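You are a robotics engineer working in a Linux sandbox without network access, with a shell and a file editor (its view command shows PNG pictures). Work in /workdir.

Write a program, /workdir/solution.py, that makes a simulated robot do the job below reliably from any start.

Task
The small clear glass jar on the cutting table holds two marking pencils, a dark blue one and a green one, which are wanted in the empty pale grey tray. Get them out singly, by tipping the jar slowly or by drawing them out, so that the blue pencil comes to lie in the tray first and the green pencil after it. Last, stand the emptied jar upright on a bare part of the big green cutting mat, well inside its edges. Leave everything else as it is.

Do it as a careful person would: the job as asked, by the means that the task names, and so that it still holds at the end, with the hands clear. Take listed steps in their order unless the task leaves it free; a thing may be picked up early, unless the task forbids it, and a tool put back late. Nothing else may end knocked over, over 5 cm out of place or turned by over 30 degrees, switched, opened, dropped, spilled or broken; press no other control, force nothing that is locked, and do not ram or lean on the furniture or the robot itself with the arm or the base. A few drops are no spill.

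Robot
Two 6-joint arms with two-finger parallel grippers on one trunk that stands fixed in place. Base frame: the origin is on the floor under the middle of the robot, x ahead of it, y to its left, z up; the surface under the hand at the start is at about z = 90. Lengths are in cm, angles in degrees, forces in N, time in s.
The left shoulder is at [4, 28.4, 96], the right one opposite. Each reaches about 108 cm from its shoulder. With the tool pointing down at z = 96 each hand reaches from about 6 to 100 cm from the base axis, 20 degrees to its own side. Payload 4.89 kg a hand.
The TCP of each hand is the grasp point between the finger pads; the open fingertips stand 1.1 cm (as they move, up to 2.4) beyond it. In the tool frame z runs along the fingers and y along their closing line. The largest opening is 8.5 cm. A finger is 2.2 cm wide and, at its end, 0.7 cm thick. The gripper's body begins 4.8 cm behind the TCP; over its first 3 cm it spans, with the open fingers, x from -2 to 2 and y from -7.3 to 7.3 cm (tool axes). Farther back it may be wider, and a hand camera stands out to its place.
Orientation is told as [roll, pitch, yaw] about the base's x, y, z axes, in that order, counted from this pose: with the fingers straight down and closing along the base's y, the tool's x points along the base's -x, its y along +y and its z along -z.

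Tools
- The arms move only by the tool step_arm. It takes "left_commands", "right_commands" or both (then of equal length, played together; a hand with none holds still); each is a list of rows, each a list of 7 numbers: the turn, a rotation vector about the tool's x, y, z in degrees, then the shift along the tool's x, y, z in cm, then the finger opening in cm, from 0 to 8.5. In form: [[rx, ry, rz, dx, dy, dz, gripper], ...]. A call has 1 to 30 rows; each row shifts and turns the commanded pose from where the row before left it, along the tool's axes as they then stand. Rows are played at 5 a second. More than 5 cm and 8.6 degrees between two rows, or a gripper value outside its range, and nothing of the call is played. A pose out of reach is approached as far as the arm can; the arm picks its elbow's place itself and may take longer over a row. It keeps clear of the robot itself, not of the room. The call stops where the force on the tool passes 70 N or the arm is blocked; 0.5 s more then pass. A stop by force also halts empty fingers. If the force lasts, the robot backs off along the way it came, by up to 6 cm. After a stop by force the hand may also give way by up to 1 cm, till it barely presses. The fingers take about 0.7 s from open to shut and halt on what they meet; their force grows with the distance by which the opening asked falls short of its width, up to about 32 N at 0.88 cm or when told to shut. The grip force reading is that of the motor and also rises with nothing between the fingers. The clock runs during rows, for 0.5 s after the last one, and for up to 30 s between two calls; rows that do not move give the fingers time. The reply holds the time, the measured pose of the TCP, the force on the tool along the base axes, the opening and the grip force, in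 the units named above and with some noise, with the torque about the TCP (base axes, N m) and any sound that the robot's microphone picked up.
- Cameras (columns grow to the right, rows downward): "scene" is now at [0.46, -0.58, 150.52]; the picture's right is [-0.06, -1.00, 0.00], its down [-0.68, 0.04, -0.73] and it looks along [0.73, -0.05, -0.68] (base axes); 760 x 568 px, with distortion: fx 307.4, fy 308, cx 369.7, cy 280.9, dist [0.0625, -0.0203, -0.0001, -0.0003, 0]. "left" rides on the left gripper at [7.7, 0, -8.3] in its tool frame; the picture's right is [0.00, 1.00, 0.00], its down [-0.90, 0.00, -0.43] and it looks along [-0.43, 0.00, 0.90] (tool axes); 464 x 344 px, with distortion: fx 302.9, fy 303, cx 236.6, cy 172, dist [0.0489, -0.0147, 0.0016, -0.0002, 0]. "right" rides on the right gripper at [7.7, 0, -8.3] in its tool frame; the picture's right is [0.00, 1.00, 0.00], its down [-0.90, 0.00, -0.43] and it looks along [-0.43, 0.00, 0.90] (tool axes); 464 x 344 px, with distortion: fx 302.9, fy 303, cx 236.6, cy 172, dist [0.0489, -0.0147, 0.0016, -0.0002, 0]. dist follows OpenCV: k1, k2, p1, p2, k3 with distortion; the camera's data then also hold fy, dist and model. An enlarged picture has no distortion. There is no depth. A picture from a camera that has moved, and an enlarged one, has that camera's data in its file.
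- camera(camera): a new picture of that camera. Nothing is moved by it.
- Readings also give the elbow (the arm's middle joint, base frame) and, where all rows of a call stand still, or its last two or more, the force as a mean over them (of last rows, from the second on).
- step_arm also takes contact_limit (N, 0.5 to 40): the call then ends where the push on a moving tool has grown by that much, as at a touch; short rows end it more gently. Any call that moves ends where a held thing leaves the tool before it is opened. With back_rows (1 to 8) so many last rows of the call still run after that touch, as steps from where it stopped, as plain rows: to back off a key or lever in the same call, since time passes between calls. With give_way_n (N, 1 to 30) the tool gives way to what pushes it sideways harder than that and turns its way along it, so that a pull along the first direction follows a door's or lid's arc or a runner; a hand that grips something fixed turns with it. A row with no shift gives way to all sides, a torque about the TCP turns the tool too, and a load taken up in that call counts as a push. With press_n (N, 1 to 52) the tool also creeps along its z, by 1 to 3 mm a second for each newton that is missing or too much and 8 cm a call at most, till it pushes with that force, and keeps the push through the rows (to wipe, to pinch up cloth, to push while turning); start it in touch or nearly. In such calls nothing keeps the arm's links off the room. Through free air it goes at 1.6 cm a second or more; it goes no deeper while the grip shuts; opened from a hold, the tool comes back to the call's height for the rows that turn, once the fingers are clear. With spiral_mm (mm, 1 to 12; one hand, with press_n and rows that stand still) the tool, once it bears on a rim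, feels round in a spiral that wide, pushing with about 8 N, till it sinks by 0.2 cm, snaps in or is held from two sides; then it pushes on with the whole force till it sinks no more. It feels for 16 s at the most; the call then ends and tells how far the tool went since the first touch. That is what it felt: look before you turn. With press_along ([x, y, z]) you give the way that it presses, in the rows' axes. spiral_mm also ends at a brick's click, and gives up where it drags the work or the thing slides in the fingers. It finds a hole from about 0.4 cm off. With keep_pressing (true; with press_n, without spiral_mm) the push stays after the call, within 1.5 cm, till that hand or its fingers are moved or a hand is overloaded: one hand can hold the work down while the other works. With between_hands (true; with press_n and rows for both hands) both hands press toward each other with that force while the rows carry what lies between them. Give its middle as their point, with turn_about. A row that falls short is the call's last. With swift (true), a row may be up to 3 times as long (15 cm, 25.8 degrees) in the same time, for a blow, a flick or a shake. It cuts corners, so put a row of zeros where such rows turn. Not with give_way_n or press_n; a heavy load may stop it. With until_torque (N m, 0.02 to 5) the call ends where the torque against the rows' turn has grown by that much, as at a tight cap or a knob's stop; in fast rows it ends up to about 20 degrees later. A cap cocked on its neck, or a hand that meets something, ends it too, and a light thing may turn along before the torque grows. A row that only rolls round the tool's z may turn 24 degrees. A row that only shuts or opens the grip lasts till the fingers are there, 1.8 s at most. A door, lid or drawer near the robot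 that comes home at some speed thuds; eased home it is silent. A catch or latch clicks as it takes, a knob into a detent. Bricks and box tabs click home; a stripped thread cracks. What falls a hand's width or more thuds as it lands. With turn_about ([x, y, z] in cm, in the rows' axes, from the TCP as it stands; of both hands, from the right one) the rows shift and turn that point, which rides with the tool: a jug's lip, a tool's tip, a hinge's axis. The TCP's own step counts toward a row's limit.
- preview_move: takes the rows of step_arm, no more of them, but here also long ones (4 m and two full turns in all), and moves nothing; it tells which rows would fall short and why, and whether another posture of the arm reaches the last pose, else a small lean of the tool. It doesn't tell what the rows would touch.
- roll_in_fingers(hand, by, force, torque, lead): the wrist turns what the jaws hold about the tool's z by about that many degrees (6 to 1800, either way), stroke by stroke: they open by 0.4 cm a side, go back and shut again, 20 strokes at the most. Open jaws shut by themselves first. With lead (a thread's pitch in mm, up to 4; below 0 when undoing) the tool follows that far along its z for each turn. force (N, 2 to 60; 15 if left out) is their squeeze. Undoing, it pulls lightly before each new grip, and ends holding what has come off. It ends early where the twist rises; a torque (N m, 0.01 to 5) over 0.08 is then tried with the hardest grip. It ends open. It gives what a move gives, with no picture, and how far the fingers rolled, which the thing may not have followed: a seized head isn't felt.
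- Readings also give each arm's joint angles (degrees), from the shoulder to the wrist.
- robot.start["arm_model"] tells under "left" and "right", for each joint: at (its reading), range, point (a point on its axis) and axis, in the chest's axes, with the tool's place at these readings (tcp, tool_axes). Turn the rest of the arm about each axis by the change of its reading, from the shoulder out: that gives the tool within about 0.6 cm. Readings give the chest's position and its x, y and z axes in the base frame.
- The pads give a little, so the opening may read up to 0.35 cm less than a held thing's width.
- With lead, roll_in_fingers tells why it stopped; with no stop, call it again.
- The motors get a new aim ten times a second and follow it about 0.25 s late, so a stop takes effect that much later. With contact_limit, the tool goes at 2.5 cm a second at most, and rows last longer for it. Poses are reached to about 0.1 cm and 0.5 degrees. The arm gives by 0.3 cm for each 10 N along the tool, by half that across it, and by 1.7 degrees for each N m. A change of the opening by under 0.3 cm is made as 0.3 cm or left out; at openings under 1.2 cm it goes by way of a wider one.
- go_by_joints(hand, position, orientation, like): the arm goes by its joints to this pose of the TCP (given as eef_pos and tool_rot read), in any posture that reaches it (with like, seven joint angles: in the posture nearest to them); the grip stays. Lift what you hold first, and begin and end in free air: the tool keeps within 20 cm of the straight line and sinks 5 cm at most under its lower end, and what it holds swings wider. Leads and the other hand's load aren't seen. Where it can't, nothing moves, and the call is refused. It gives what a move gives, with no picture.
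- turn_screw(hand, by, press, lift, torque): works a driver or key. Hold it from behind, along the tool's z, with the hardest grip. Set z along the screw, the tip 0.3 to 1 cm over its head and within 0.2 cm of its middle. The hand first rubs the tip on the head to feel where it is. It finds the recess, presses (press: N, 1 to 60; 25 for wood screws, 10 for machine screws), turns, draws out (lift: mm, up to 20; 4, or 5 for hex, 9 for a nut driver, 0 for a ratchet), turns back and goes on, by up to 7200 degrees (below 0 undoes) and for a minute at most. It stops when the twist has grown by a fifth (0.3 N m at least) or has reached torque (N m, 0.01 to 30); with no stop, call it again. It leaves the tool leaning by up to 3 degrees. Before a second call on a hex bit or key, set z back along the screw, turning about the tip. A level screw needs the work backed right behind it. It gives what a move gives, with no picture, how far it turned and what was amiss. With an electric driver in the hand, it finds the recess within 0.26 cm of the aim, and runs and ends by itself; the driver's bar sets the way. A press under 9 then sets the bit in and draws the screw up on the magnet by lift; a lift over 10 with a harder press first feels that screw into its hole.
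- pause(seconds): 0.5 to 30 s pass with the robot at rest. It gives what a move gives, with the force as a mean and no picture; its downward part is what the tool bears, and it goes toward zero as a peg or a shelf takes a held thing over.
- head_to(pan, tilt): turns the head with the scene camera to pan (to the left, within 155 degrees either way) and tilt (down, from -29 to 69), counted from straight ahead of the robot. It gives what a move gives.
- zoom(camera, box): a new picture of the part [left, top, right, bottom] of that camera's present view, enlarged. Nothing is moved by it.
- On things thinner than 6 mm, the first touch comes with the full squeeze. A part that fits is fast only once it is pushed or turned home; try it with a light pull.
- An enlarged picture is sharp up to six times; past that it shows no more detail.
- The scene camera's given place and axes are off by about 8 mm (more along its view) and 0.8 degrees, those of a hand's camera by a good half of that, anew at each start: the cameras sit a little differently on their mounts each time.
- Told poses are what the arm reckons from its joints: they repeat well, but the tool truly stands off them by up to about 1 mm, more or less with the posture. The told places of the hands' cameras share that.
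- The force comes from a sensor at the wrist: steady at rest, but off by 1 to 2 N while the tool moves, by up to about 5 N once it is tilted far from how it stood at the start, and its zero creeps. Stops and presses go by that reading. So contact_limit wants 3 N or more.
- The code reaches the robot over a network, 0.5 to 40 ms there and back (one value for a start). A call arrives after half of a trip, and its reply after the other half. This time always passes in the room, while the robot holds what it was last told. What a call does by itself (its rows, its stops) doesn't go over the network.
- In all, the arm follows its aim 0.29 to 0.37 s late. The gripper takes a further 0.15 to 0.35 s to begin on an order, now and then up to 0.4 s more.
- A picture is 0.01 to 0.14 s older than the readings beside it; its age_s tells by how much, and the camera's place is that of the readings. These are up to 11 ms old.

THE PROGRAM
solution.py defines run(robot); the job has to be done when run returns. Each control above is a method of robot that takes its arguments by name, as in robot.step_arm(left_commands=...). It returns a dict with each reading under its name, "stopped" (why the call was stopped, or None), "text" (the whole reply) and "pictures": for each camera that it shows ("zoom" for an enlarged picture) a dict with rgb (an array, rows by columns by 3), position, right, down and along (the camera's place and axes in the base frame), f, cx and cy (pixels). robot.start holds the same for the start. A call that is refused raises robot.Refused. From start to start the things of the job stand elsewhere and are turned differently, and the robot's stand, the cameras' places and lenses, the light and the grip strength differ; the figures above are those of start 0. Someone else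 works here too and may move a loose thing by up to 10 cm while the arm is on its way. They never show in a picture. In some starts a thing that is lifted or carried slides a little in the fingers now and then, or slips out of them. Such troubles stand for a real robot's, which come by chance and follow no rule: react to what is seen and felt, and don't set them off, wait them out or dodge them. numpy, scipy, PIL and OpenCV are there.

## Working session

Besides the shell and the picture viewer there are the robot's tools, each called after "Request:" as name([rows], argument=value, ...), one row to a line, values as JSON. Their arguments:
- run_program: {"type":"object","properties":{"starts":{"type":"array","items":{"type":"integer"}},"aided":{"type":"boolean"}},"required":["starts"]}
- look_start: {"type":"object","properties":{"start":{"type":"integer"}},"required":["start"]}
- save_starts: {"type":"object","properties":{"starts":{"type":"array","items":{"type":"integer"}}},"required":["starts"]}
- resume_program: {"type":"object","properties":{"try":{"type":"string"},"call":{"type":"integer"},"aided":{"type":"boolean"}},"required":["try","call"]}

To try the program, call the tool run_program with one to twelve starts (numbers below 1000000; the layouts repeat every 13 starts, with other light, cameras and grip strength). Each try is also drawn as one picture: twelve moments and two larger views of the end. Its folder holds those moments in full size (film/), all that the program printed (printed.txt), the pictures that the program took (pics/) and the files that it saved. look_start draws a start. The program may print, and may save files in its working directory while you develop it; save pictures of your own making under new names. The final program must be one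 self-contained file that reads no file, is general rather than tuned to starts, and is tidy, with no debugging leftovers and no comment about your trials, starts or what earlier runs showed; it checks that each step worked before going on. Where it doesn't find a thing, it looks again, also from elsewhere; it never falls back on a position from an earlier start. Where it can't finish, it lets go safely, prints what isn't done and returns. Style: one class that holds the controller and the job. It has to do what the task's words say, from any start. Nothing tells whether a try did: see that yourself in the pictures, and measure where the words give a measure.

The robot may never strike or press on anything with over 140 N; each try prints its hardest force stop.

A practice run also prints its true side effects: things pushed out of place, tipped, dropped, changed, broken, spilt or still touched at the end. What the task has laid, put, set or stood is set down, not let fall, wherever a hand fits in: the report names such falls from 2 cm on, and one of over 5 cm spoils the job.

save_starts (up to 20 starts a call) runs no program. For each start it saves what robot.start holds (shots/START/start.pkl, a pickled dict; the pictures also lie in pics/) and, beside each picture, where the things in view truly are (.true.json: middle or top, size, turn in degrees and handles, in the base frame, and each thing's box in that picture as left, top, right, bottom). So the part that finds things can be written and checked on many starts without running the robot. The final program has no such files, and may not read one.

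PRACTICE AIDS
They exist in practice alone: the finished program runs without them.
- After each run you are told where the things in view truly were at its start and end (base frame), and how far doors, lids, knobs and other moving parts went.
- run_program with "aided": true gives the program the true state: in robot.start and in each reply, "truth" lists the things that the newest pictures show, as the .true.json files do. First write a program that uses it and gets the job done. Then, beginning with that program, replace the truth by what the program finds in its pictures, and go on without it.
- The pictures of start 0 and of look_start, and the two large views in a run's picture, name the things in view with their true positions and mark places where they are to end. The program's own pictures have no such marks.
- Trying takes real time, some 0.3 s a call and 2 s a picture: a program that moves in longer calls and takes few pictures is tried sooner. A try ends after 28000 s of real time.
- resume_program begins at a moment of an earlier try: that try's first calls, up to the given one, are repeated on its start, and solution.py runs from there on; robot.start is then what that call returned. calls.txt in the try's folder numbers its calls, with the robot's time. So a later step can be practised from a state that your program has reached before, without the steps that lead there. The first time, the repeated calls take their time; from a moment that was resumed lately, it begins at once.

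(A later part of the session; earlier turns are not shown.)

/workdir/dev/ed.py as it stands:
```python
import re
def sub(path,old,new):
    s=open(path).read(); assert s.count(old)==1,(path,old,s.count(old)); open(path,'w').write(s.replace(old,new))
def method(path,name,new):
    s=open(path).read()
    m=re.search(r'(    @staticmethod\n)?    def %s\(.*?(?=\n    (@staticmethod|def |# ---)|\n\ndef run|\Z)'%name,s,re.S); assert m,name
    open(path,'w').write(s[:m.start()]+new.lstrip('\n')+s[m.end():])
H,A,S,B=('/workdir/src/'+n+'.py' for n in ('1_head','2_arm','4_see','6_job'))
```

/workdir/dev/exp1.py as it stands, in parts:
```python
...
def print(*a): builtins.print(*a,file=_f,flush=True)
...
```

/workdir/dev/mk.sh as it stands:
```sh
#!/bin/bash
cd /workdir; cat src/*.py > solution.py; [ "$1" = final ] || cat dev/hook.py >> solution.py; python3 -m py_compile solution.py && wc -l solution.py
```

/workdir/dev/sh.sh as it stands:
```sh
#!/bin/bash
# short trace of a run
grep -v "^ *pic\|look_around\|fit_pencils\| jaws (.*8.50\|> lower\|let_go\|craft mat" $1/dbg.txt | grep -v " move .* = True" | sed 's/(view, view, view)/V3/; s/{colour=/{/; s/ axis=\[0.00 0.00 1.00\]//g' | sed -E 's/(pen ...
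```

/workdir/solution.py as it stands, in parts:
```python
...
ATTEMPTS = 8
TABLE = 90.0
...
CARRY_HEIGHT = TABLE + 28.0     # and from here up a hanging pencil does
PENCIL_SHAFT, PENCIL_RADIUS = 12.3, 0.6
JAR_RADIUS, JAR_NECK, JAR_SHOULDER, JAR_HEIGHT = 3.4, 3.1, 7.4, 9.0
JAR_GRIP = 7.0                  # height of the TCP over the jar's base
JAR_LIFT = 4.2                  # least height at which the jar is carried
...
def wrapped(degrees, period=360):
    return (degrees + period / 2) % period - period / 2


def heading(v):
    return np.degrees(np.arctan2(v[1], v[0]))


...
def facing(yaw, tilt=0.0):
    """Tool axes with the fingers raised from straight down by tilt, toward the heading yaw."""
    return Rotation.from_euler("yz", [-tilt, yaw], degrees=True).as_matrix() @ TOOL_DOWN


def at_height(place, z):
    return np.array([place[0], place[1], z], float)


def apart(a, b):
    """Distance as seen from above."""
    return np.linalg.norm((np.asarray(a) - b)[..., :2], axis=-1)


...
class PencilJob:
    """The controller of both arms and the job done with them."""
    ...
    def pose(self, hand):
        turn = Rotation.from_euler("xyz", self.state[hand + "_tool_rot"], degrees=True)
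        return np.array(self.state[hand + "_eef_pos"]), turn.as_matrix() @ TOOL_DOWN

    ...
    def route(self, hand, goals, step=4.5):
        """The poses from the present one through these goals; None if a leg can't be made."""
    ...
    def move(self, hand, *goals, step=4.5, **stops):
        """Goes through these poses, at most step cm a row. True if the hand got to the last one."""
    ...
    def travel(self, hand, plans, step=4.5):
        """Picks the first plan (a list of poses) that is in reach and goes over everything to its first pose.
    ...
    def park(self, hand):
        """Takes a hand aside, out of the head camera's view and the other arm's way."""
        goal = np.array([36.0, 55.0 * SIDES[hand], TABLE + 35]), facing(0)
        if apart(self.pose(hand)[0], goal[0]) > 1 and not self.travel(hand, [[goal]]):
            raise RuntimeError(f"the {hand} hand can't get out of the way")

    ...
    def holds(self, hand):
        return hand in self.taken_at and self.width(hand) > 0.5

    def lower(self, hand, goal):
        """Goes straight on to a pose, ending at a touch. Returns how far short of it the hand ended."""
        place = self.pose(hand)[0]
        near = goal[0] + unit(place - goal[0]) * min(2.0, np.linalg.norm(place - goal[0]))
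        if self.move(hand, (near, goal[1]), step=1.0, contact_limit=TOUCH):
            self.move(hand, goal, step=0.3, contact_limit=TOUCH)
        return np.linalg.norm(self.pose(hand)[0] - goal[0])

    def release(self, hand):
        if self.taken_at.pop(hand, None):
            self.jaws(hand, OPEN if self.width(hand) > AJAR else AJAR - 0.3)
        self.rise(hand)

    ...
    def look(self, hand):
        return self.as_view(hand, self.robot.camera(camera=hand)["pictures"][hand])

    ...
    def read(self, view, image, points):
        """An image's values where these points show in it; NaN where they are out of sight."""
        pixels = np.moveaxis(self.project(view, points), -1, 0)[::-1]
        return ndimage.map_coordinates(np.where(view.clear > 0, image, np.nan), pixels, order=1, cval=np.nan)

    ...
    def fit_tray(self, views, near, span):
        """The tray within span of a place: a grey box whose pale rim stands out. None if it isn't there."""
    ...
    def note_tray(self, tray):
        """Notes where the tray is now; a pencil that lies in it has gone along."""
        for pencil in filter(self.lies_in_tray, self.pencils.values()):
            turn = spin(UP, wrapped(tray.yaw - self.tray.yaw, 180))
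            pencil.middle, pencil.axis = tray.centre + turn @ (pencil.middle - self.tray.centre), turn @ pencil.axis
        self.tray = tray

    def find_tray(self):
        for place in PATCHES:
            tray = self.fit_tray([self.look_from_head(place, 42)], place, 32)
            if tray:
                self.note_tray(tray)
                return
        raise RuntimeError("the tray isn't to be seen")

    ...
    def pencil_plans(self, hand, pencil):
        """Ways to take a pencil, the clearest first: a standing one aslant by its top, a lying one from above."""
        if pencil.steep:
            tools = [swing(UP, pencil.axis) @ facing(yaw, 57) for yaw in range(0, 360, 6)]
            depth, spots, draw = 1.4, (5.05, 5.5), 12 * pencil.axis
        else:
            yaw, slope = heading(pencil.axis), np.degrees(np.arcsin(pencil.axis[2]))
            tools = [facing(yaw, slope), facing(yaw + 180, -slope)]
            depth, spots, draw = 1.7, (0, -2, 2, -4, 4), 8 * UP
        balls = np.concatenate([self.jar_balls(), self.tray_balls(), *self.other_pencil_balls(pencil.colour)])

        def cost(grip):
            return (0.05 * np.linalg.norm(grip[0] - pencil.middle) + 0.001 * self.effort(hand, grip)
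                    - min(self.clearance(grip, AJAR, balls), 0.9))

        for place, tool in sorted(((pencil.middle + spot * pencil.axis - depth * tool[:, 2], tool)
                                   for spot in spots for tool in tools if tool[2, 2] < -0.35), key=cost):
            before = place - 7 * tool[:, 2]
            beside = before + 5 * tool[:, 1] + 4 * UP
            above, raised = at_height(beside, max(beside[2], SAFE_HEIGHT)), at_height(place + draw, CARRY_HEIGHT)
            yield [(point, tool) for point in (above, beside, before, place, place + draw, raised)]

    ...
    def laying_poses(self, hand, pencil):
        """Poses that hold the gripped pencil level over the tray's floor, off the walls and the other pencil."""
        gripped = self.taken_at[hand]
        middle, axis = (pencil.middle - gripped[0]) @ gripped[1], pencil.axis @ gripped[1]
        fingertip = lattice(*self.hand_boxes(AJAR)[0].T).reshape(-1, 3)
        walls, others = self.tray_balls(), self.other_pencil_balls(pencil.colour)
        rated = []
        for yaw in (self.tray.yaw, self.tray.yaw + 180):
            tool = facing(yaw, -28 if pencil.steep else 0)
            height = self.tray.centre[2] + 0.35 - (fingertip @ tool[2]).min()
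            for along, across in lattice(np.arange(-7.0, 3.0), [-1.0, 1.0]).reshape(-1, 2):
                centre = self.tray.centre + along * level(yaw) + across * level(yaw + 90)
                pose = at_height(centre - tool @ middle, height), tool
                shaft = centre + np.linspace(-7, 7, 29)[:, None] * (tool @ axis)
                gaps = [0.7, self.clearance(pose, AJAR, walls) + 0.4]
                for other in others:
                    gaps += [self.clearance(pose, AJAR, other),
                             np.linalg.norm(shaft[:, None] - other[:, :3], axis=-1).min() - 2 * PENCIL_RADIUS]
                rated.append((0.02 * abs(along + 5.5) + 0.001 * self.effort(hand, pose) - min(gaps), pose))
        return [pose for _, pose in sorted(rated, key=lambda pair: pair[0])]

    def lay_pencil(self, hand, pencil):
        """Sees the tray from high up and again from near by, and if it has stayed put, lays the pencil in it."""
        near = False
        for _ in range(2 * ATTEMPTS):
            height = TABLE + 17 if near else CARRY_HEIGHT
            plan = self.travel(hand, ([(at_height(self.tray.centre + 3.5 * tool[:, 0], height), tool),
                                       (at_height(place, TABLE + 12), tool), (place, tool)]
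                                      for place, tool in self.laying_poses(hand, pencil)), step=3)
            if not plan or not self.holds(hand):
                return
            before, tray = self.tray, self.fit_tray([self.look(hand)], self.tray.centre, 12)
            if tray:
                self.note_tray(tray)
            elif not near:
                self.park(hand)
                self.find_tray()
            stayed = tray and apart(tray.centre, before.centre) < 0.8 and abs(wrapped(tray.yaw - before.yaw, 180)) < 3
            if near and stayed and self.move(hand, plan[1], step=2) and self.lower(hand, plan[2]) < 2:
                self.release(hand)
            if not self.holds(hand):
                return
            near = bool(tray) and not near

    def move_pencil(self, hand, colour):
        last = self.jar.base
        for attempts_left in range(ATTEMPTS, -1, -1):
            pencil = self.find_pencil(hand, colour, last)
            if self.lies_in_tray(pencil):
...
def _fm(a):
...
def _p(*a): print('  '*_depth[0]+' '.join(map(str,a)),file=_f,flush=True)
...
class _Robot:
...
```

```bash
cd /workdir; r=$(ls -d runs/*_start136 | tail -1); dev/sh.sh $r 170 | grep -v "fit_jar (V3, .*, 10, " | grep "LAID\|DONE\|plan_carry\|take_jar\|< stand_jar\|PREVIEW\|Error\|^      TRUTH pencil jar" | head -70
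```

```text
      TRUTH pencil jar [74.5, -19.7, 94.8] 162.0 0
      TRUTH pencil jar [74.5, -18.5, 94.8] 161.0 0
LAID -120 58 -5
DONE namespace(base=array([ 74.375, -18.375,  90.   ]), axis=array([0., 0., 1.]), match=np.float64(0.5756750359643672))
      TRUTH pencil jar [74.3, -18.5, 94.8] 162.0 0
      TRUTH pencil jar [74.3, -18.4, 106.8] 162.0 0
      TRUTH pencil jar [74.3, -18.4, 111.9] 162.0 0
      TRUTH pencil jar [62.5, -15.9, 111.5] -82.0 62
      TRUTH pencil jar [48.7, -12.3, 111.3] 76.0 89
      TRUTH pencil jar [48.3, -12.2, 111.3] 80.0 90
      TRUTH pencil jar [48.3, -12.9, 93.3] 80.0 91
      TRUTH pencil jar [48.3, -13.1, 93.3] 80.0 91
      TRUTH pencil jar [48.4, -12.2, 93.3] 80.0 91
      TRUTH pencil jar [48.3, -12.4, 94.3] 40.0 91
      TRUTH pencil jar [48.4, -12.3, 93.3] 40.0 91
LAID 130 48 -12
 plan_carry ([77.00 -20.00 90.30], arr) = ([64.47 -4.60 91.90], 2.90) 
> take_jar (right, ([47.76 -11.27 93.67], R(130,-0)))
< take_jar  = True 
< stand_jar  = None 
      TRUTH pencil jar [71.5, -20.3, 93.6] -90.0 91
 plan_carry ([77.00 -20.00 90.30], arr) = ([76.30 -20.10 91.85], 0.90) 
> take_jar (right, ([71.09 -20.21 94.00], R(0,35)))
< take_jar  = True 
< stand_jar  = None 
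      TRUTH pencil jar [77.1, -20.3, 94.8] -150.0 0
DONE namespace(base=array([ 77.02 , -20.185,  90.   ]), axis=array([0., 0., 1.]), match=np.float64(0.622132961378403))
```

```bash
cd /workdir/dev; cat > drop.py <<'EOF'

def run(robot):
    R=_Robot(robot); job=PencilJob(R)
    rng=np.random.default_rng(int(abs(robot.start['left_eef_pos'][0])*100+abs(robot.start['right_eef_pos'][1])*10000))
    plan={c:(int(rng.choice([0,1,1,1,2,3])),rng.uniform(0.15,0.9)) for c in ('blue','green')}; print(plan)
    cur=dict(colour=None,n=0); take=job.take_pencil; move=job.move
    def take_pencil(h,p): cur.update(colour=p.colour,n=0); return take(h,p)
    def mv(h,*goals,**k):
        if h=='left' and job.holds(h) and cur['colour'] in plan:
            n,share=plan[cur['colour']]
            if cur['n']==n:
                del plan[cur['colour']]
                rows=job.rows(h,job.route(h,goals,k.get('step',4.5))); rows=rows[:max(1,int(len(rows)*share))]
                for r in rows[-3:]: r[6]=2.0
                for i in range(0,len(rows),30): job.state=R.step_arm(left_commands=rows[i:i+30])
                job.state=R.step_arm(left_commands=[[0,0,0,0,0,0,2.0]]*2); job.state=R.step_arm(left_commands=[[0,0,0,0,0,0,0]]*4)
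                _p('DROP',cur,_fm(job.pose(h)[0])); return False
            cur['n']+=1
        return move(h,*goals,**k)
    job.take_pencil=take_pencil; job.move=mv
    job.move_jar=lambda h:None; cal=job.calibrate; job.calibrate=lambda h: h=='left' and cal(h)
    try: job.run()
    except Exception: _p(_tb.format_exc()); print(_tb.format_exc()[-400:])
    finally: _pk.dump(dict(log=_log,mount=job.mount_error),open('log.pkl','wb'))
    print('t',job.state['time'],'pics',len(_log))
EOF
./mk.sh; cat drop.py >> ../solution.py
```

```text
1097 solution.py
```

Request:
run_program(starts=[141,142,143,144,145,146], aided=true)

```text
start 141: the program ran to its end; ended at 179 s after 112 calls; force stops 0; side effects: none; picture: runs/023_start141/film.png
truly, at the start (base frame, cm): marking pencil middle [41.8, -7.8, 97.5], turned -36.0 degrees; tea tray middle [46.8, 19.1, 93.0], turned 134.0 degrees; marking pencil middle [38.6, -6.8, 97.5], turned 114.0 degrees; pencil jar middle [40.2, -7.3, 94.5], turned -136.0 degrees; craft mat top [89.9, -8.1, 90.3], turned -150.0 degrees; seam glue bottle middle [56.7, -32.6, 94.4], turned -150.0 degrees; pincushion middle [56.2, -17.9, 91.6], turned -150.0 degrees; sponge middle [45.1, -39.5, 91.6]; card template middle [62.7, -44.8, 90.1], turned -149.0 degrees; quilt block middle [63.0, -2.1, 90.4], its own corners [[64.2, 10.7, 90.2], [50.4, -1.9, 90.2], [61.6, -14.4, 90.5], [75.4, -1.8, 90.6]], 100% lying open
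truly, at the end (base frame, cm): marking pencil middle [48.2, 17.5, 90.9], turned 148.0 degrees; tea tray middle [46.8, 19.1, 93.0], turned 134.0 degrees; marking pencil middle [42.1, 24.1, 90.9], turned -137.0 degrees; pencil jar middle [40.2, -7.3, 94.5], turned -136.0 degrees; craft mat top [89.9, -8.1, 90.3], turned -150.0 degrees; sponge middle [45.1, -39.5, 91.6]; seam glue bottle middle [56.7, -32.6, 94.4], turned -150.0 degrees
{'blue': (1, 0.5957055246060878), 'green': (3, 0.3232196285797104)}
t 178.6 pics 28

start 142: the program ran to its end; ended at 179 s after 110 calls; force stops 0; side effects: pen a3 was dropped, not set down; picture: runs/023_start142/film.png
truly, at the start (base frame, cm): marking pencil middle [43.6, -6.5, 97.5], turned -79.0 degrees; tea tray middle [46.1, 18.3, 93.0], turned -165.0 degrees; marking pencil middle [41.8, -3.5, 97.5], turned 71.0 degrees; pencil jar middle [42.7, -5.0, 94.5], turned -179.0 degrees; craft mat top [89.9, -8.1, 90.3], turned -150.0 degrees; pincushion middle [56.2, -17.9, 91.6], turned -150.0 degrees; seam glue bottle middle [56.7, -32.6, 94.4], turned -150.0 degrees; quilt block middle [63.0, -2.1, 90.4], its own corners [[64.2, 10.7, 90.2], [50.4, -1.9, 90.2], [61.6, -14.4, 90.5], [75.4, -1.8, 90.6]], 100% lying open; sponge middle [45.1, -39.5, 91.6]
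truly, at the end (base frame, cm): marking pencil middle [47.4, 13.6, 90.9], turned 110.0 degrees; tea tray middle [46.1, 18.3, 93.0], turned -165.0 degrees; marking pencil middle [53.4, 19.2, 90.9], turned -72.0 degrees; pencil jar middle [42.7, -5.0, 94.5], turned -179.0 degrees; craft mat top [89.9, -8.1, 90.3], turned -150.0 degrees; sponge middle [45.1, -39.5, 91.6]; seam glue bottle middle [56.7, -32.6, 94.4], turned -150.0 degrees
{'blue': (1, 0.8220196923354435), 'green': (3, 0.29509694138121545)}
t 179.4 pics 28

start 143: the program ran to its end; ended at 754 s after 552 calls; force stops 0; side effects: pen a3 was dropped, not set down; picture: runs/023_start143/film.png
truly, at the start (base frame, cm): marking pencil middle [50.7, -11.1, 97.5], turned -50.0 degrees; tea tray middle [54.4, 18.7, 93.0], turned -159.0 degrees; marking pencil middle [47.7, -9.4, 97.5], turned 100.0 degrees; pencil jar middle [49.2, -10.3, 94.5], turned -150.0 degrees; craft mat top [94.9, -13.1, 90.3], turned -150.0 degrees; seam glue bottle middle [61.7, -37.7, 94.4], turned -150.0 degrees; pincushion middle [61.2, -22.9, 91.6], turned -150.0 degrees; sponge middle [50.1, -44.5, 91.6]; quilt block middle [68.0, -7.2, 90.4], its own corners [[69.2, 5.7, 90.2], [55.4, -6.9, 90.2], [66.6, -19.4, 90.5], [80.4, -6.8, 90.6]], 100% lying open; card template middle [67.7, -49.8, 90.1], turned -149.0 degrees
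truly, at the end (base frame, cm): marking pencil middle [43.6, -3.7, 90.5], turned -74.0 degrees; tea tray middle [54.4, 18.7, 93.0], turned -159.0 degrees; marking pencil middle [47.7, -9.4, 97.5], turned 100.0 degrees; pencil jar middle [49.2, -10.3, 94.5], turned -150.0 degrees; craft mat top [94.9, -13.1, 90.3], turned -150.0 degrees; quilt block middle [68.0, -7.2, 90.4], its own corners [[69.2, 5.7, 90.2], [55.4, -6.9, 90.2], [66.6, -19.4, 90.5], [80.4, -6.8, 90.6]], 100% lying open; sponge middle [50.1, -44.5, 91.6]; pincushion middle [61.2, -22.9, 91.6], turned -150.0 degrees; seam glue bottle middle [61.7, -37.7, 94.4], turned -150.0 degrees
{'blue': (1, 0.4538446064731807), 'green': (1, 0.5437988133665639)}
Stopped: the blue pencil didn't get into the tray. Not done: blue pencil into the tray, green pencil into the tray, jar onto the mat.
t 753.9 pics 139

start 144: the program ran to its end; ended at 232 s after 140 calls; force stops 0; side effects: pen a3 was dropped, not set down; picture: runs/023_start144/film.png
truly, at the start (base frame, cm): marking pencil middle [35.8, -5.2, 97.5], turned 16.0 degrees; tea tray middle [48.9, 21.0, 93.0], turned 55.0 degrees; marking pencil middle [33.0, -7.2, 97.5], turned 166.0 degrees; pencil jar middle [34.4, -6.2, 94.5], turned -84.0 degrees; craft mat top [89.9, -8.1, 90.3], turned -150.0 degrees; seam glue bottle middle [56.7, -32.7, 94.4], turned -150.0 degrees; pincushion middle [56.2, -17.9, 91.6], turned -150.0 degrees; sponge middle [45.1, -39.5, 91.6]; quilt block middle [63.0, -2.2, 90.4], its own corners [[64.2, 10.7, 90.2], [50.4, -1.9, 90.2], [61.6, -14.4, 90.5], [75.4, -1.8, 90.6]], 100% lying open; card template middle [62.7, -44.8, 90.1], turned -149.0 degrees; pattern booklet middle [80.7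, 11.5, 90.9], turned -147.0 degrees
truly, at the end (base frame, cm): marking pencil middle [42.9, 13.4, 90.9], turned 110.0 degrees; tea tray middle [48.9, 21.0, 93.0], turned 55.0 degrees; marking pencil middle [52.3, 23.6, 90.9], turned 145.0 degrees; pencil jar middle [34.4, -6.2, 94.5], turned -84.0 degrees; craft mat top [89.9, -8.1, 90.3], turned -150.0 degrees; sponge middle [45.1, -39.5, 91.6]; seam glue bottle middle [56.7, -32.7, 94.4], turned -150.0 degrees
{'blue': (1, 0.5154230620580778), 'green': (1, 0.167580679022057)}
t 232.0 pics 34

start 145: the program ran to its end; ended at 231 s after 149 calls; force stops 0; side effects: none; picture: runs/023_start145/film.png
truly, at the start (base frame, cm): marking pencil middle [45.3, -12.9, 97.5], turned 15.0 degrees; tea tray middle [51.4, 23.0, 93.0], turned 95.0 degrees; marking pencil middle [42.5, -14.8, 97.5], turned 165.0 degrees; pencil jar middle [43.9, -13.8, 94.5], turned -85.0 degrees; craft mat top [89.9, -8.1, 90.3], turned -150.0 degrees; pincushion middle [56.2, -17.9, 91.6], turned -150.0 degrees; seam glue bottle middle [56.7, -32.7, 94.4], turned -150.0 degrees; sponge middle [45.1, -39.5, 91.6]; quilt block middle [63.0, -2.2, 90.4], its own corners [[64.2, 10.7, 90.2], [50.4, -1.9, 90.2], [61.6, -14.4, 90.5], [75.4, -1.8, 90.6]], 100% lying open; card template middle [62.7, -44.8, 90.1], turned -149.0 degrees
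truly, at the end (base frame, cm): marking pencil middle [50.9, 28.5, 90.9], turned 4.0 degrees; tea tray middle [51.4, 23.0, 93.0], turned 95.0 degrees; marking pencil middle [52.2, 16.9, 90.9], turned 160.0 degrees; pencil jar middle [43.9, -13.8, 94.5], turned -85.0 degrees; craft mat top [89.9, -8.1, 90.3], turned -150.0 degrees; sponge middle [45.1, -39.5, 91.6]; seam glue bottle middle [56.7, -32.7, 94.4], turned -150.0 degrees
truly, parts that move: right pedestal top drawer slides from 0 (shut) to 359 (open) mm: 0 at the start, 0 to 0 on the way, 0 at the end
{'blue': (3, 0.6681745347912273), 'green': (1, 0.34277544629544077)}
t 231.2 pics 38

start 146: the program ran to its end; ended at 538 s after 364 calls; force stops 0; side effects: none; picture: runs/023_start146/film.png
truly, at the start (base frame, cm): marking pencil middle [44.0, -6.1, 97.5], turned -38.0 degrees; tea tray middle [50.6, 27.7, 93.0], turned -132.0 degrees; marking pencil middle [40.8, -5.1, 97.5], turned 112.0 degrees; pencil jar middle [42.4, -5.6, 94.5], turned -138.0 degrees; craft mat top [89.9, -3.1, 90.3], turned -150.0 degrees; pincushion middle [56.2, -12.9, 91.6], turned -150.0 degrees; seam glue bottle middle [56.7, -27.6, 94.4], turned -150.0 degrees; sponge middle [45.1, -34.5, 91.6]; quilt block middle [63.0, 2.9, 90.4], its own corners [[64.2, 15.7, 90.2], [50.4, 3.1, 90.2], [61.6, -9.4, 90.5], [75.4, 3.2, 90.6]], 100% lying open
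truly, at the end (base frame, cm): marking pencil middle [54.2, 30.0, 90.9], turned -41.0 degrees; tea tray middle [50.6, 27.7, 93.0], turned -132.0 degrees; marking pencil middle [47.1, 25.1, 90.9], turned -41.0 degrees; pencil jar middle [42.4, -5.6, 94.5], turned -138.0 degrees; craft mat top [89.9, -3.1, 90.3], turned -150.0 degrees; sponge middle [45.1, -34.5, 91.6]
{'blue': (1, 0.1818603198819886), 'green': (1, 0.4808113675893819)}
t 537.7 pics 90
```

```bash
cd /workdir; dev/sh.sh runs/023_start143 210 | awk '/DROP/{f=1} f' | grep -v "fit_jar\|TRUTH tea" | head -48; echo ======; dev/sh.sh runs/023_start146 210 | awk '/DROP/{f=1} f' | grep -v "fit_jar\|TRUTH tea" | head -70
```

```text
  DROP {'colour': 'blue', 'n': 1} [53.22 1.30 118.09]
< lay_pencil  = None 
   jaws (left, 2.20) = None t=85.5 w=2.21 at [53.22 1.30 118.09] 
> find_pencil (left, blue, [53.22 1.30 118.09])
   see_pencil (V3, blue, [53.22 1.30 118.09]) = {blue middle=[46.60 -3.43 90.77] axis=[0.97 0.24 0.01] steep=False match=1.00} 
   see_pencil (V3, green, [46.60 -3.43 90.77]) = {green middle=[47.81 -9.25 96.84] axis=[0.02 0.05 1.00] steep=True match=0.95} 
< find_pencil  = {blue middle=[46.60 -3.43 90.77] axis=[0.97 0.24 0.01] steep=False match=1.00} 
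> take_pencil (left, {blue middle=[46.60 -3.43 90.77] axis=[0.97 0.24 0.01] steep=False match=1.00})
   jaws (left, 2.50) = None t=108.1 w=2.50 at [43.78 -9.24 112.04] 
   pencil_offset = 0.10 
   pencil_offset = 0.00 
  < lower  = 0.04 
   pencil_offset = 0.04 
        TRUTH marking pencil [45.8, -3.6, 90.5] -76.0 90
   jaws (left, 0.00) = None t=120.5 w=1.09 at [42.74 -4.39 92.44] 
        TRUTH marking pencil [45.7, -3.5, 116.1] -75.0 87
< take_pencil  = True 
> lay_pencil (left, {blue middle=[46.60 -3.43 90.77] axis=[0.97 0.24 0.01] steep=False match=1.00})
        TRUTH marking pencil [45.8, -3.5, 116.1] -75.0 87
        TRUTH marking pencil [58.9, 20.7, 115.9] -68.0 86
   fit_tray ((view), [52.57 18.45 90.35], 12) = {centre=[51.73 17.82 90.35] yaw=21.00} 
        TRUTH marking pencil [57.9, 20.1, 105.0] -67.0 85
   fit_tray ((view), [51.73 17.82 90.35], 12) = {centre=[50.92 17.43 90.35] yaw=21.75} 
        TRUTH marking pencil [57.9, 20.1, 110.0] -67.0 85
        TRUTH marking pencil [47.7, -9.4, 97.5] 100.0 0
        TRUTH pencil jar [49.2, -10.3, 94.5] -150.0 0
        TRUTH marking pencil [57.1, 19.9, 116.0] -66.0 85
   fit_tray ((view), [50.92 17.43 90.35], 12) = {centre=[53.82 18.64 90.35] yaw=21.75} 
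        TRUTH marking pencil [60.0, 21.1, 105.0] -66.0 85
   fit_tray ((view), [53.82 18.64 90.35], 12) = {centre=[50.46 17.24 90.35] yaw=21.75} 
        TRUTH marking pencil [60.0, 21.1, 110.0] -66.0 85
        TRUTH marking pencil [56.7, 19.8, 115.9] -66.0 84
   fit_tray ((view), [50.46 17.24 90.35], 12) = {centre=[53.97 18.75 90.35] yaw=22.12} 
        TRUTH marking pencil [60.1, 21.2, 104.9] -65.0 84
   fit_tray ((view), [53.97 18.75 90.35], 12) = {centre=[57.50 20.04 90.35] yaw=21.75} 
        TRUTH marking pencil [60.1, 21.2, 110.0] -65.0 84
        TRUTH marking pencil [63.7, 22.5, 116.0] -66.0 85
   fit_tray ((view), [57.50 20.04 90.35], 12) = {centre=[57.00 19.98 90.35] yaw=21.00} 
        TRUTH marking pencil [63.3, 22.4, 104.9] -66.0 85
   fit_tray ((view), [57.00 19.98 90.35], 12) = {centre=[60.47 21.16 90.35] yaw=21.75} 
        TRUTH marking pencil [63.2, 22.4, 110.0] -66.0 85
        TRUTH marking pencil [66.7, 23.5, 116.0] -66.0 85
        TRUTH marking pencil [47.7, -9.4, 97.5] 100.0 0
        TRUTH pencil jar [49.2, -10.3, 94.5] -150.0 0
   fit_tray ((view), [60.47 21.16 90.35], 12) = {centre=[59.08 20.65 90.35] yaw=21.38} 
        TRUTH marking pencil [65.3, 23.1, 104.8] -65.0 81
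   fit_tray ((view), [59.08 20.65 90.35], 12) = {centre=[54.37 18.78 90.35] yaw=21.75} 
        TRUTH marking pencil [65.2, 23.1, 109.8] -65.0 81
======
  DROP {'colour': 'blue', 'n': 1} [45.73 -3.13 117.92]
< lay_pencil  = None 
   jaws (left, 2.20) = None t=83.8 w=2.21 at [45.73 -3.13 117.92] 
> find_pencil (left, blue, [45.73 -3.13 117.92])
   see_pencil (V3, blue, [45.73 -3.13 117.92]) = {blue middle=[44.31 -5.22 96.85] axis=[0.00 0.02 1.00] steep=True match=0.96} 
   see_pencil (V3, green, [44.31 -5.22 96.85]) = {green middle=[40.71 -5.07 96.85] axis=[-0.00 -0.00 1.00] steep=True match=0.79} 
< find_pencil  = {blue middle=[44.31 -5.22 96.85] axis=[0.00 0.02 1.00] steep=True match=0.96} 
> take_pencil (left, {blue middle=[44.31 -5.22 96.85] axis=[0.00 0.02 1.00] steep=True match=0.96})
   jaws (left, 2.50) = None t=107.3 w=2.44 at [52.60 -7.62 112.09] 
   pencil_offset = 0.12 
   pencil_offset = 0.12 
  < lower  = 0.05 
   pencil_offset = 0.00 
        TRUTH marking pencil [44.3, -5.3, 97.5] -76.0 1
   jaws (left, 0.00) = None t=119.1 w=1.15 at [45.46 -4.86 102.69] 
        TRUTH marking pencil [44.4, -5.1, 112.8] -76.0 1
< take_pencil  = True 
> lay_pencil (left, {blue middle=[44.35 -5.33 96.85] axis=[0.00 0.02 1.00] steep=True match=0.96})
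        TRUTH marking pencil [56.2, 33.2, 116.2] -43.0 86
   fit_tray ((view), [50.83 27.20 90.35], 12) = {centre=[50.65 27.56 90.35] yaw=49.12} 
        TRUTH marking pencil [55.9, 33.7, 105.3] -41.0 86
   fit_tray ((view), [50.65 27.56 90.35], 12) = {centre=[50.44 27.60 90.35] yaw=48.38} 
        TRUTH marking pencil [54.3, 30.2, 100.3] -41.0 85
          TRUTH marking pencil [54.2, 30.3, 93.6] -41.0 86
          TRUTH marking pencil [54.2, 30.2, 91.6] -41.0 86
          TRUTH marking pencil [40.8, -5.1, 97.5] 112.0 0
          TRUTH pencil jar [42.4, -5.6, 94.5] -138.0 0
  < lower  = 0.06 
        TRUTH marking pencil [54.2, 30.0, 90.9] -41.0 90
   jaws (left, 2.20) = None t=141.0 w=2.21 at [50.88 26.38 93.35] 
< lay_pencil  = None 
> find_pencil (left, blue, [50.81 26.35 112.00])
   fit_tray (V3, [50.44 27.60 90.35], 12) = {centre=[50.62 27.53 90.35] yaw=48.38} 
   see_pencil (V3, blue, [50.81 26.35 112.00]) = {blue middle=[54.65 30.52 91.26] axis=[-0.67 -0.74 0.03] steep=False match=0.81} 
   see_pencil (V3, green, [54.65 30.52 91.26]) = None 
< find_pencil  = {blue middle=[54.65 30.52 91.26] axis=[-0.67 -0.74 0.03] steep=False match=0.81} 
> find_pencil (left, green, [42.46 -5.48 90.00])
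   see_pencil (V3, green, [42.46 -5.48 90.00]) = {green middle=[40.82 -4.98 96.85] axis=[0.01 0.02 1.00] steep=True match=0.97} 
   see_pencil (V3, blue, [40.82 -4.98 96.85]) = None 
< find_pencil  = {green middle=[40.82 -4.98 96.85] axis=[0.01 0.02 1.00] steep=True match=0.97} 
> take_pencil (left, {green middle=[40.82 -4.98 96.85] axis=[0.01 0.02 1.00] steep=True match=0.97})
   jaws (left, 2.50) = None t=175.0 w=2.48 at [48.86 -8.27 112.07] 
   pencil_offset = 0.10 
   pencil_offset = 0.02 
  < lower  = 0.02 
   pencil_offset = 0.00 
        TRUTH marking pencil [40.8, -5.0, 97.5] 113.0 1
   jaws (left, 0.00) = None t=187.0 w=1.12 at [42.04 -4.61 102.64] 
        TRUTH marking pencil [40.8, -4.8, 112.9] 113.0 1
< take_pencil  = True 
> lay_pencil (left, {green middle=[40.82 -5.00 96.85] axis=[0.01 0.02 1.00] steep=True match=0.97})
  SOUND heard: thud
        TRUTH marking pencil [39.9, 3.0, 90.5] 129.0 90
  DROP {'colour': 'green', 'n': 1} [46.65 10.48 118.08]
< lay_pencil  = None 
   jaws (left, 2.20) = None t=197.7 w=2.21 at [46.65 10.48 118.08] 
> find_pencil (left, green, [46.65 10.48 118.08])
   see_pencil (V3, green, [46.65 10.48 118.08]) = {green middle=[40.26 3.36 91.05] axis=[0.78 0.62 0.01] steep=False match=1.00} 
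   see_pencil (V3, blue, [40.26 3.36 91.05]) = None 
< find_pencil  = {green middle=[40.26 3.36 91.05] axis=[0.78 0.62 0.01] steep=False match=1.00} 
> take_pencil (left, {green middle=[40.26 3.36 91.05] axis=[0.78 0.62 0.01] steep=False match=1.00})
   jaws (left, 2.50) = None t=216.8 w=2.44 at [46.45 1.92 111.90] 
   pencil_offset = 0.18 
   pencil_offset = 0.00 
  < lower  = 0.08 
   pencil_offset = 0.02 
        TRUTH marking pencil [39.8, 3.1, 90.5] 128.0 90
   jaws (left, 0.00) = None t=229.6 w=1.08 at [43.37 5.92 92.83] 
        TRUTH marking pencil [39.7, 3.1, 115.6] 128.0 90
< take_pencil  = True 
```

```bash
cd /workdir/dev; python3 - <<'EOF'
from ed import *
method(B,'lay_pencil','''
    def lay_pencil(self, hand, pencil):
        """Sees the tray from high up and again from near by, and if it has stayed put, lays the pencil in it."""
        def plans(height):
            for place, tool in self.laying_poses(hand, pencil):
                looking = facing(heading(-tool[:, 0]), LAY_TILT)
                yield [(at_height(self.tray.centre + 3.5 * looking[:, 0], height), looking),
                       (at_height(place, TABLE + 12), tool), (place, tool)]

        near = False
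        for _ in range(2 * ATTEMPTS):
            plan = self.travel(hand, plans(TABLE + 17 if near else CARRY_HEIGHT), step=3)
            if not plan or not self.holds(hand):
                return
            before, tray = self.tray, self.fit_tray([self.look(hand)], self.tray.centre, 12)
            if tray:
                self.note_tray(tray)
            elif not near:
                self.park(hand)
                self.find_tray()
            stayed = tray and apart(tray.centre, before.centre) < 0.8 and abs(wrapped(tray.yaw - before.yaw, 180)) < 3
            if near and stayed and self.move(hand, plan[1], step=2) and self.lower(hand, plan[2]) < 2:
                self.release(hand)
            if not self.holds(hand):
                return
            near = bool(tray) and not near
''')
sub(B,'facing(yaw, -28 if pencil.steep else 0)','facing(yaw, LAY_TILT if pencil.steep else 0)')
sub(B,'@ facing(yaw, 57) for','@ facing(yaw, DRAW_TILT) for')
sub(H,'''PENCIL_SHAFT, PENCIL_RADIUS = 12.3, 0.6
''','''PENCIL_SHAFT, PENCIL_RADIUS = 12.3, 0.6
DRAW_TILT, LAY_TILT = 57, -28   # a pencil that stands in the fingers at the one is nearly level at the other
''')
EOF
sed -i 's/rng.choice(\[0,1,1,1,2,3\])),rng.uniform(0.15,0.9)/rng.choice([0,1,1,1,1,1])),rng.uniform(0.25,0.7)/' drop.py; ./mk.sh; cat drop.py >> ../solution.py
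```

```text
1101 solution.py
```

Request:
run_program(starts=[143,146,147,148,149,150], aided=true)

```text
start 143: the program ran to its end; ended at 284 s after 172 calls; force stops 0; side effects: pen a6 was dropped, not set down; pen a3 was dropped, not set down; picture: runs/024_start143/film.png
truly, at the start (base frame, cm): marking pencil middle [50.7, -11.1, 97.5], turned -50.0 degrees; tea tray middle [54.4, 18.7, 93.0], turned -159.0 degrees; marking pencil middle [47.7, -9.4, 97.5], turned 100.0 degrees; pencil jar middle [49.2, -10.3, 94.5], turned -150.0 degrees; craft mat top [94.9, -13.1, 90.3], turned -150.0 degrees; seam glue bottle middle [61.7, -37.7, 94.4], turned -150.0 degrees; pincushion middle [61.2, -22.9, 91.6], turned -150.0 degrees; sponge middle [50.1, -44.5, 91.6]; quilt block middle [68.0, -7.2, 90.4], its own corners [[69.2, 5.7, 90.2], [55.4, -6.9, 90.2], [66.6, -19.4, 90.5], [80.4, -6.8, 90.6]], 100% lying open; card template middle [67.7, -49.8, 90.1], turned -149.0 degrees
truly, at the end (base frame, cm): marking pencil middle [58.8, 21.5, 90.9], turned -69.0 degrees; tea tray middle [54.4, 18.7, 93.0], turned -159.0 degrees; marking pencil middle [54.4, 17.6, 90.9], turned 112.0 degrees; pencil jar middle [49.2, -10.3, 94.5], turned -150.0 degrees; craft mat top [94.9, -13.1, 90.3], turned -150.0 degrees; sponge middle [50.1, -44.5, 91.6]; seam glue bottle middle [61.7, -37.7, 94.4], turned -150.0 degrees
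{'blue': (1, 0.43230676388390843), 'green': (1, 0.48627928801993825)}
t 284.3 pics 42

start 146: the program ran to its end; ended at 284 s after 173 calls; force stops 0; side effects: none; picture: runs/024_start146/film.png
truly, at the start (base frame, cm): marking pencil middle [44.0, -6.1, 97.5], turned -38.0 degrees; tea tray middle [50.6, 27.7, 93.0], turned -132.0 degrees; marking pencil middle [40.8, -5.1, 97.5], turned 112.0 degrees; pencil jar middle [42.4, -5.6, 94.5], turned -138.0 degrees; craft mat top [89.9, -3.1, 90.3], turned -150.0 degrees; pincushion middle [56.2, -12.9, 91.6], turned -150.0 degrees; seam glue bottle middle [56.7, -27.6, 94.4], turned -150.0 degrees; sponge middle [45.1, -34.5, 91.6]; quilt block middle [63.0, 2.9, 90.4], its own corners [[64.2, 15.7, 90.2], [50.4, 3.1, 90.2], [61.6, -9.4, 90.5], [75.4, 3.2, 90.6]], 100% lying open
truly, at the end (base frame, cm): marking pencil middle [54.3, 33.5, 90.9], turned -41.0 degrees; tea tray middle [50.6, 27.7, 93.0], turned -132.0 degrees; marking pencil middle [48.1, 23.2, 90.9], turned -42.0 degrees; pencil jar middle [42.4, -5.6, 94.5], turned -138.0 degrees; craft mat top [89.9, -3.1, 90.3], turned -150.0 degrees; sponge middle [45.1, -34.5, 91.6]
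{'blue': (1, 0.26911619192919317), 'green': (1, 0.4484868205536291)}
t 284.0 pics 42

start 147: the program ran to its end; ended at 278 s after 170 calls; force stops 0; side effects: none; picture: runs/024_start147/film.png
truly, at the start (base frame, cm): marking pencil middle [45.0, -5.1, 97.5], turned -14.0 degrees; tea tray middle [58.8, 22.7, 93.0], turned -93.0 degrees; marking pencil middle [41.6, -5.5, 97.5], turned 136.0 degrees; pencil jar middle [43.3, -5.3, 94.5], turned -114.0 degrees; craft mat top [89.9, -13.1, 90.3], turned -150.0 degrees; pincushion middle [56.2, -22.9, 91.6], turned -150.0 degrees; seam glue bottle middle [56.7, -37.7, 94.4], turned -150.0 degrees; sponge middle [45.1, -44.5, 91.6]; quilt block middle [63.0, -7.2, 90.4], its own corners [[64.2, 5.7, 90.2], [50.4, -6.9, 90.2], [61.6, -19.4, 90.5], [75.4, -6.8, 90.6]], 100% lying open
truly, at the end (base frame, cm): marking pencil middle [60.3, 26.9, 90.9], turned -2.0 degrees; tea tray middle [58.8, 22.7, 93.0], turned -93.0 degrees; marking pencil middle [58.2, 22.1, 90.9], turned 177.0 degrees; pencil jar middle [43.3, -5.3, 94.5], turned -114.0 degrees; craft mat top [89.9, -13.1, 90.3], turned -150.0 degrees; sponge middle [45.1, -44.5, 91.6]; seam glue bottle middle [56.7, -37.7, 94.4], turned -150.0 degrees; card template middle [62.7, -49.8, 90.1], turned -149.0 degrees
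{'blue': (0, 0.4040460197283167), 'green': (0, 0.6776888646298977)}
t 277.9 pics 42

start 148: the program ran to its end; ended at 361 s after 214 calls; force stops 0; side effects: none; picture: runs/024_start148/film.png
truly, at the start (base frame, cm): marking pencil middle [44.1, -16.4, 97.5], turned 2.0 degrees; tea tray middle [49.6, 16.4, 93.0], turned -80.0 degrees; marking pencil middle [40.9, -17.6, 97.5], turned 152.0 degrees; pencil jar middle [42.5, -17.0, 94.5], turned -98.0 degrees; craft mat top [89.9, -13.1, 90.3], turned -150.0 degrees; seam glue bottle middle [56.7, -37.6, 94.4], turned -150.0 degrees; sponge middle [45.1, -44.5, 91.6]; pincushion middle [56.2, -22.9, 91.6], turned -150.0 degrees; card template middle [62.7, -49.8, 90.1], turned -149.0 degrees
truly, at the end (base frame, cm): marking pencil middle [50.2, 20.9, 90.9], turned 10.0 degrees; tea tray middle [49.6, 16.4, 93.0], turned -80.0 degrees; marking pencil middle [49.7, 9.9, 90.9], turned -169.0 degrees; pencil jar middle [42.5, -17.0, 94.5], turned -98.0 degrees; craft mat top [89.9, -13.1, 90.3], turned -150.0 degrees; sponge middle [45.1, -44.5, 91.6]; seam glue bottle middle [56.7, -37.6, 94.4], turned -150.0 degrees; card template middle [62.7, -49.8, 90.1], turned -149.0 degrees
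truly, parts that move: right pedestal top drawer slides from 0 (shut) to 359 (open) mm: 0 at the start, 0 to 0 on the way, 0 at the end
{'blue': (0, 0.2682658762338279), 'green': (1, 0.5223272522775699)}
t 361.4 pics 51

start 149: the program ran to its end; ended at 293 s after 173 calls; force stops 0; side effects: none; picture: runs/024_start149/film.png
truly, at the start (base frame, cm): marking pencil middle [41.5, -12.7, 97.5], turned -80.0 degrees; tea tray middle [47.1, 12.2, 93.0], turned 14.0 degrees; marking pencil middle [39.7, -9.7, 97.5], turned 70.0 degrees; pencil jar middle [40.6, -11.2, 94.5], turned -180.0 degrees; craft mat top [89.9, -13.1, 90.3], turned -150.0 degrees; seam glue bottle middle [56.7, -37.6, 94.4], turned -150.0 degrees; pincushion middle [56.2, -22.9, 91.6], turned -150.0 degrees; sponge middle [45.1, -44.5, 91.6]; quilt block middle [63.0, -7.1, 90.4], its own corners [[64.2, 5.7, 90.2], [50.4, -6.9, 90.2], [61.6, -19.4, 90.5], [75.4, -6.8, 90.6]], 100% lying open; card template middle [62.7, -49.8, 90.1], turned -149.0 degrees; pattern booklet middle [80.7, 6.5, 90.9], turned -147.0 degrees
truly, at the end (base frame, cm): marking pencil middle [41.7, 9.7, 90.9], turned -76.0 degrees; tea tray middle [47.1, 12.2, 93.0], turned 13.0 degrees; marking pencil middle [47.0, 13.2, 90.9], turned -76.0 degrees; pencil jar middle [40.6, -11.2, 94.5], turned -180.0 degrees; craft mat top [89.9, -13.1, 90.3], turned -150.0 degrees; sponge middle [45.1, -44.5, 91.6]; seam glue bottle middle [56.7, -37.6, 94.4], turned -150.0 degrees; card template middle [62.7, -49.8, 90.1], turned -149.0 degrees
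{'blue': (1, 0.4541456695621655), 'green': (1, 0.5843978156413185)}
t 292.6 pics 42

start 150: the program ran to its end; ended at 530 s after 368 calls; force stops 0; side effects: pen a6 on the floor; pen a6 was dropped, not set down; pen a3 was dropped, not set down; picture: runs/024_start150/film.png
truly, at the start (base frame, cm): marking pencil middle [50.1, -12.5, 97.5], turned -45.0 degrees; tea tray middle [56.2, 22.4, 93.1], turned -77.0 degrees; marking pencil middle [47.1, -11.1, 97.5], turned 105.0 degrees; pencil jar middle [48.6, -11.8, 94.5], turned -145.0 degrees; craft mat top [94.9, -8.1, 90.3], turned -150.0 degrees; sponge middle [50.1, -39.5, 91.6]; seam glue bottle middle [61.7, -32.6, 94.4], turned -150.0 degrees; pincushion middle [61.2, -17.9, 91.6], turned -150.0 degrees; card template middle [67.7, -44.8, 90.1], turned -149.0 degrees; quilt block middle [68.0, -2.1, 90.4], its own corners [[69.2, 10.7, 90.2], [55.4, -1.9, 90.2], [66.6, -14.4, 90.5], [80.4, -1.8, 90.6]], 100% lying open
truly, at the end (base frame, cm): marking pencil middle [58.6, 16.2, 91.1], turned 13.0 degrees; tea tray middle [56.2, 22.5, 93.1], turned -77.0 degrees; marking pencil middle [49.0, 51.7, 0.5], turned 32.0 degrees; pencil jar middle [48.6, -11.8, 94.5], turned -145.0 degrees; craft mat top [94.9, -8.1, 90.3], turned -150.0 degrees; pattern booklet middle [85.7, 11.5, 90.9], turned -147.0 degrees; quilt block middle [68.0, -2.1, 90.4], its own corners [[69.2, 10.7, 90.2], [55.4, -1.9, 90.2], [66.6, -14.4, 90.5], [80.4, -1.8, 90.6]], 100% lying open; craft mat middle [94.9, -8.1, 90.1], turned -150.0 degrees; pincushion middle [61.2, -17.9, 91.6], turned -150.0 degrees; quilted pouch middle [103.5, 25.6, 92.9]; wooden ruler middle [105.8, -10.9, 90.6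], turned 162.0 degrees; sponge middle [50.1, -39.5, 91.6]; acrylic template middle [94.0, -25.4, 90.4], turned -138.0 degrees
truly, parts that move: right pedestal top drawer slides from 0 (shut) to 359 (open) mm: 0 at the start, 0 to 0 on the way, 0 at the end
{'blue': (1, 0.5767995446061802), 'green': (1, 0.40272183848270393)}
Stopped: the green pencil isn't to be seen. Not done: green pencil into the tray, jar onto the mat.
t 529.8 pics 107
```

```bash
cd /workdir; dev/mk.sh final; cp solution.py dev/final_v2.py; awk 'length>120{print FILENAME": "FNR}' solution.py; python3 - <<'EOF'
import ast,re
s=open('/workdir/solution.py').read(); t=ast.parse(s)
names=[n.name for n in ast.walk(t) if isinstance(n,ast.FunctionDef)]+[x.id for n in t.body if isinstance(n,ast.Assign) for x in ast.walk(n.targets[0]) if isinstance(x,ast.Name)]
print('unused:',[n for n in names if len(re.findall(r'\b%s\b'%n,s))<2])
print(re.findall(r'.*(?:truth|open\(|pickle|debug).*',s))
EOF
```

```text
1048 solution.py
unused: ['__init__']
[]
```

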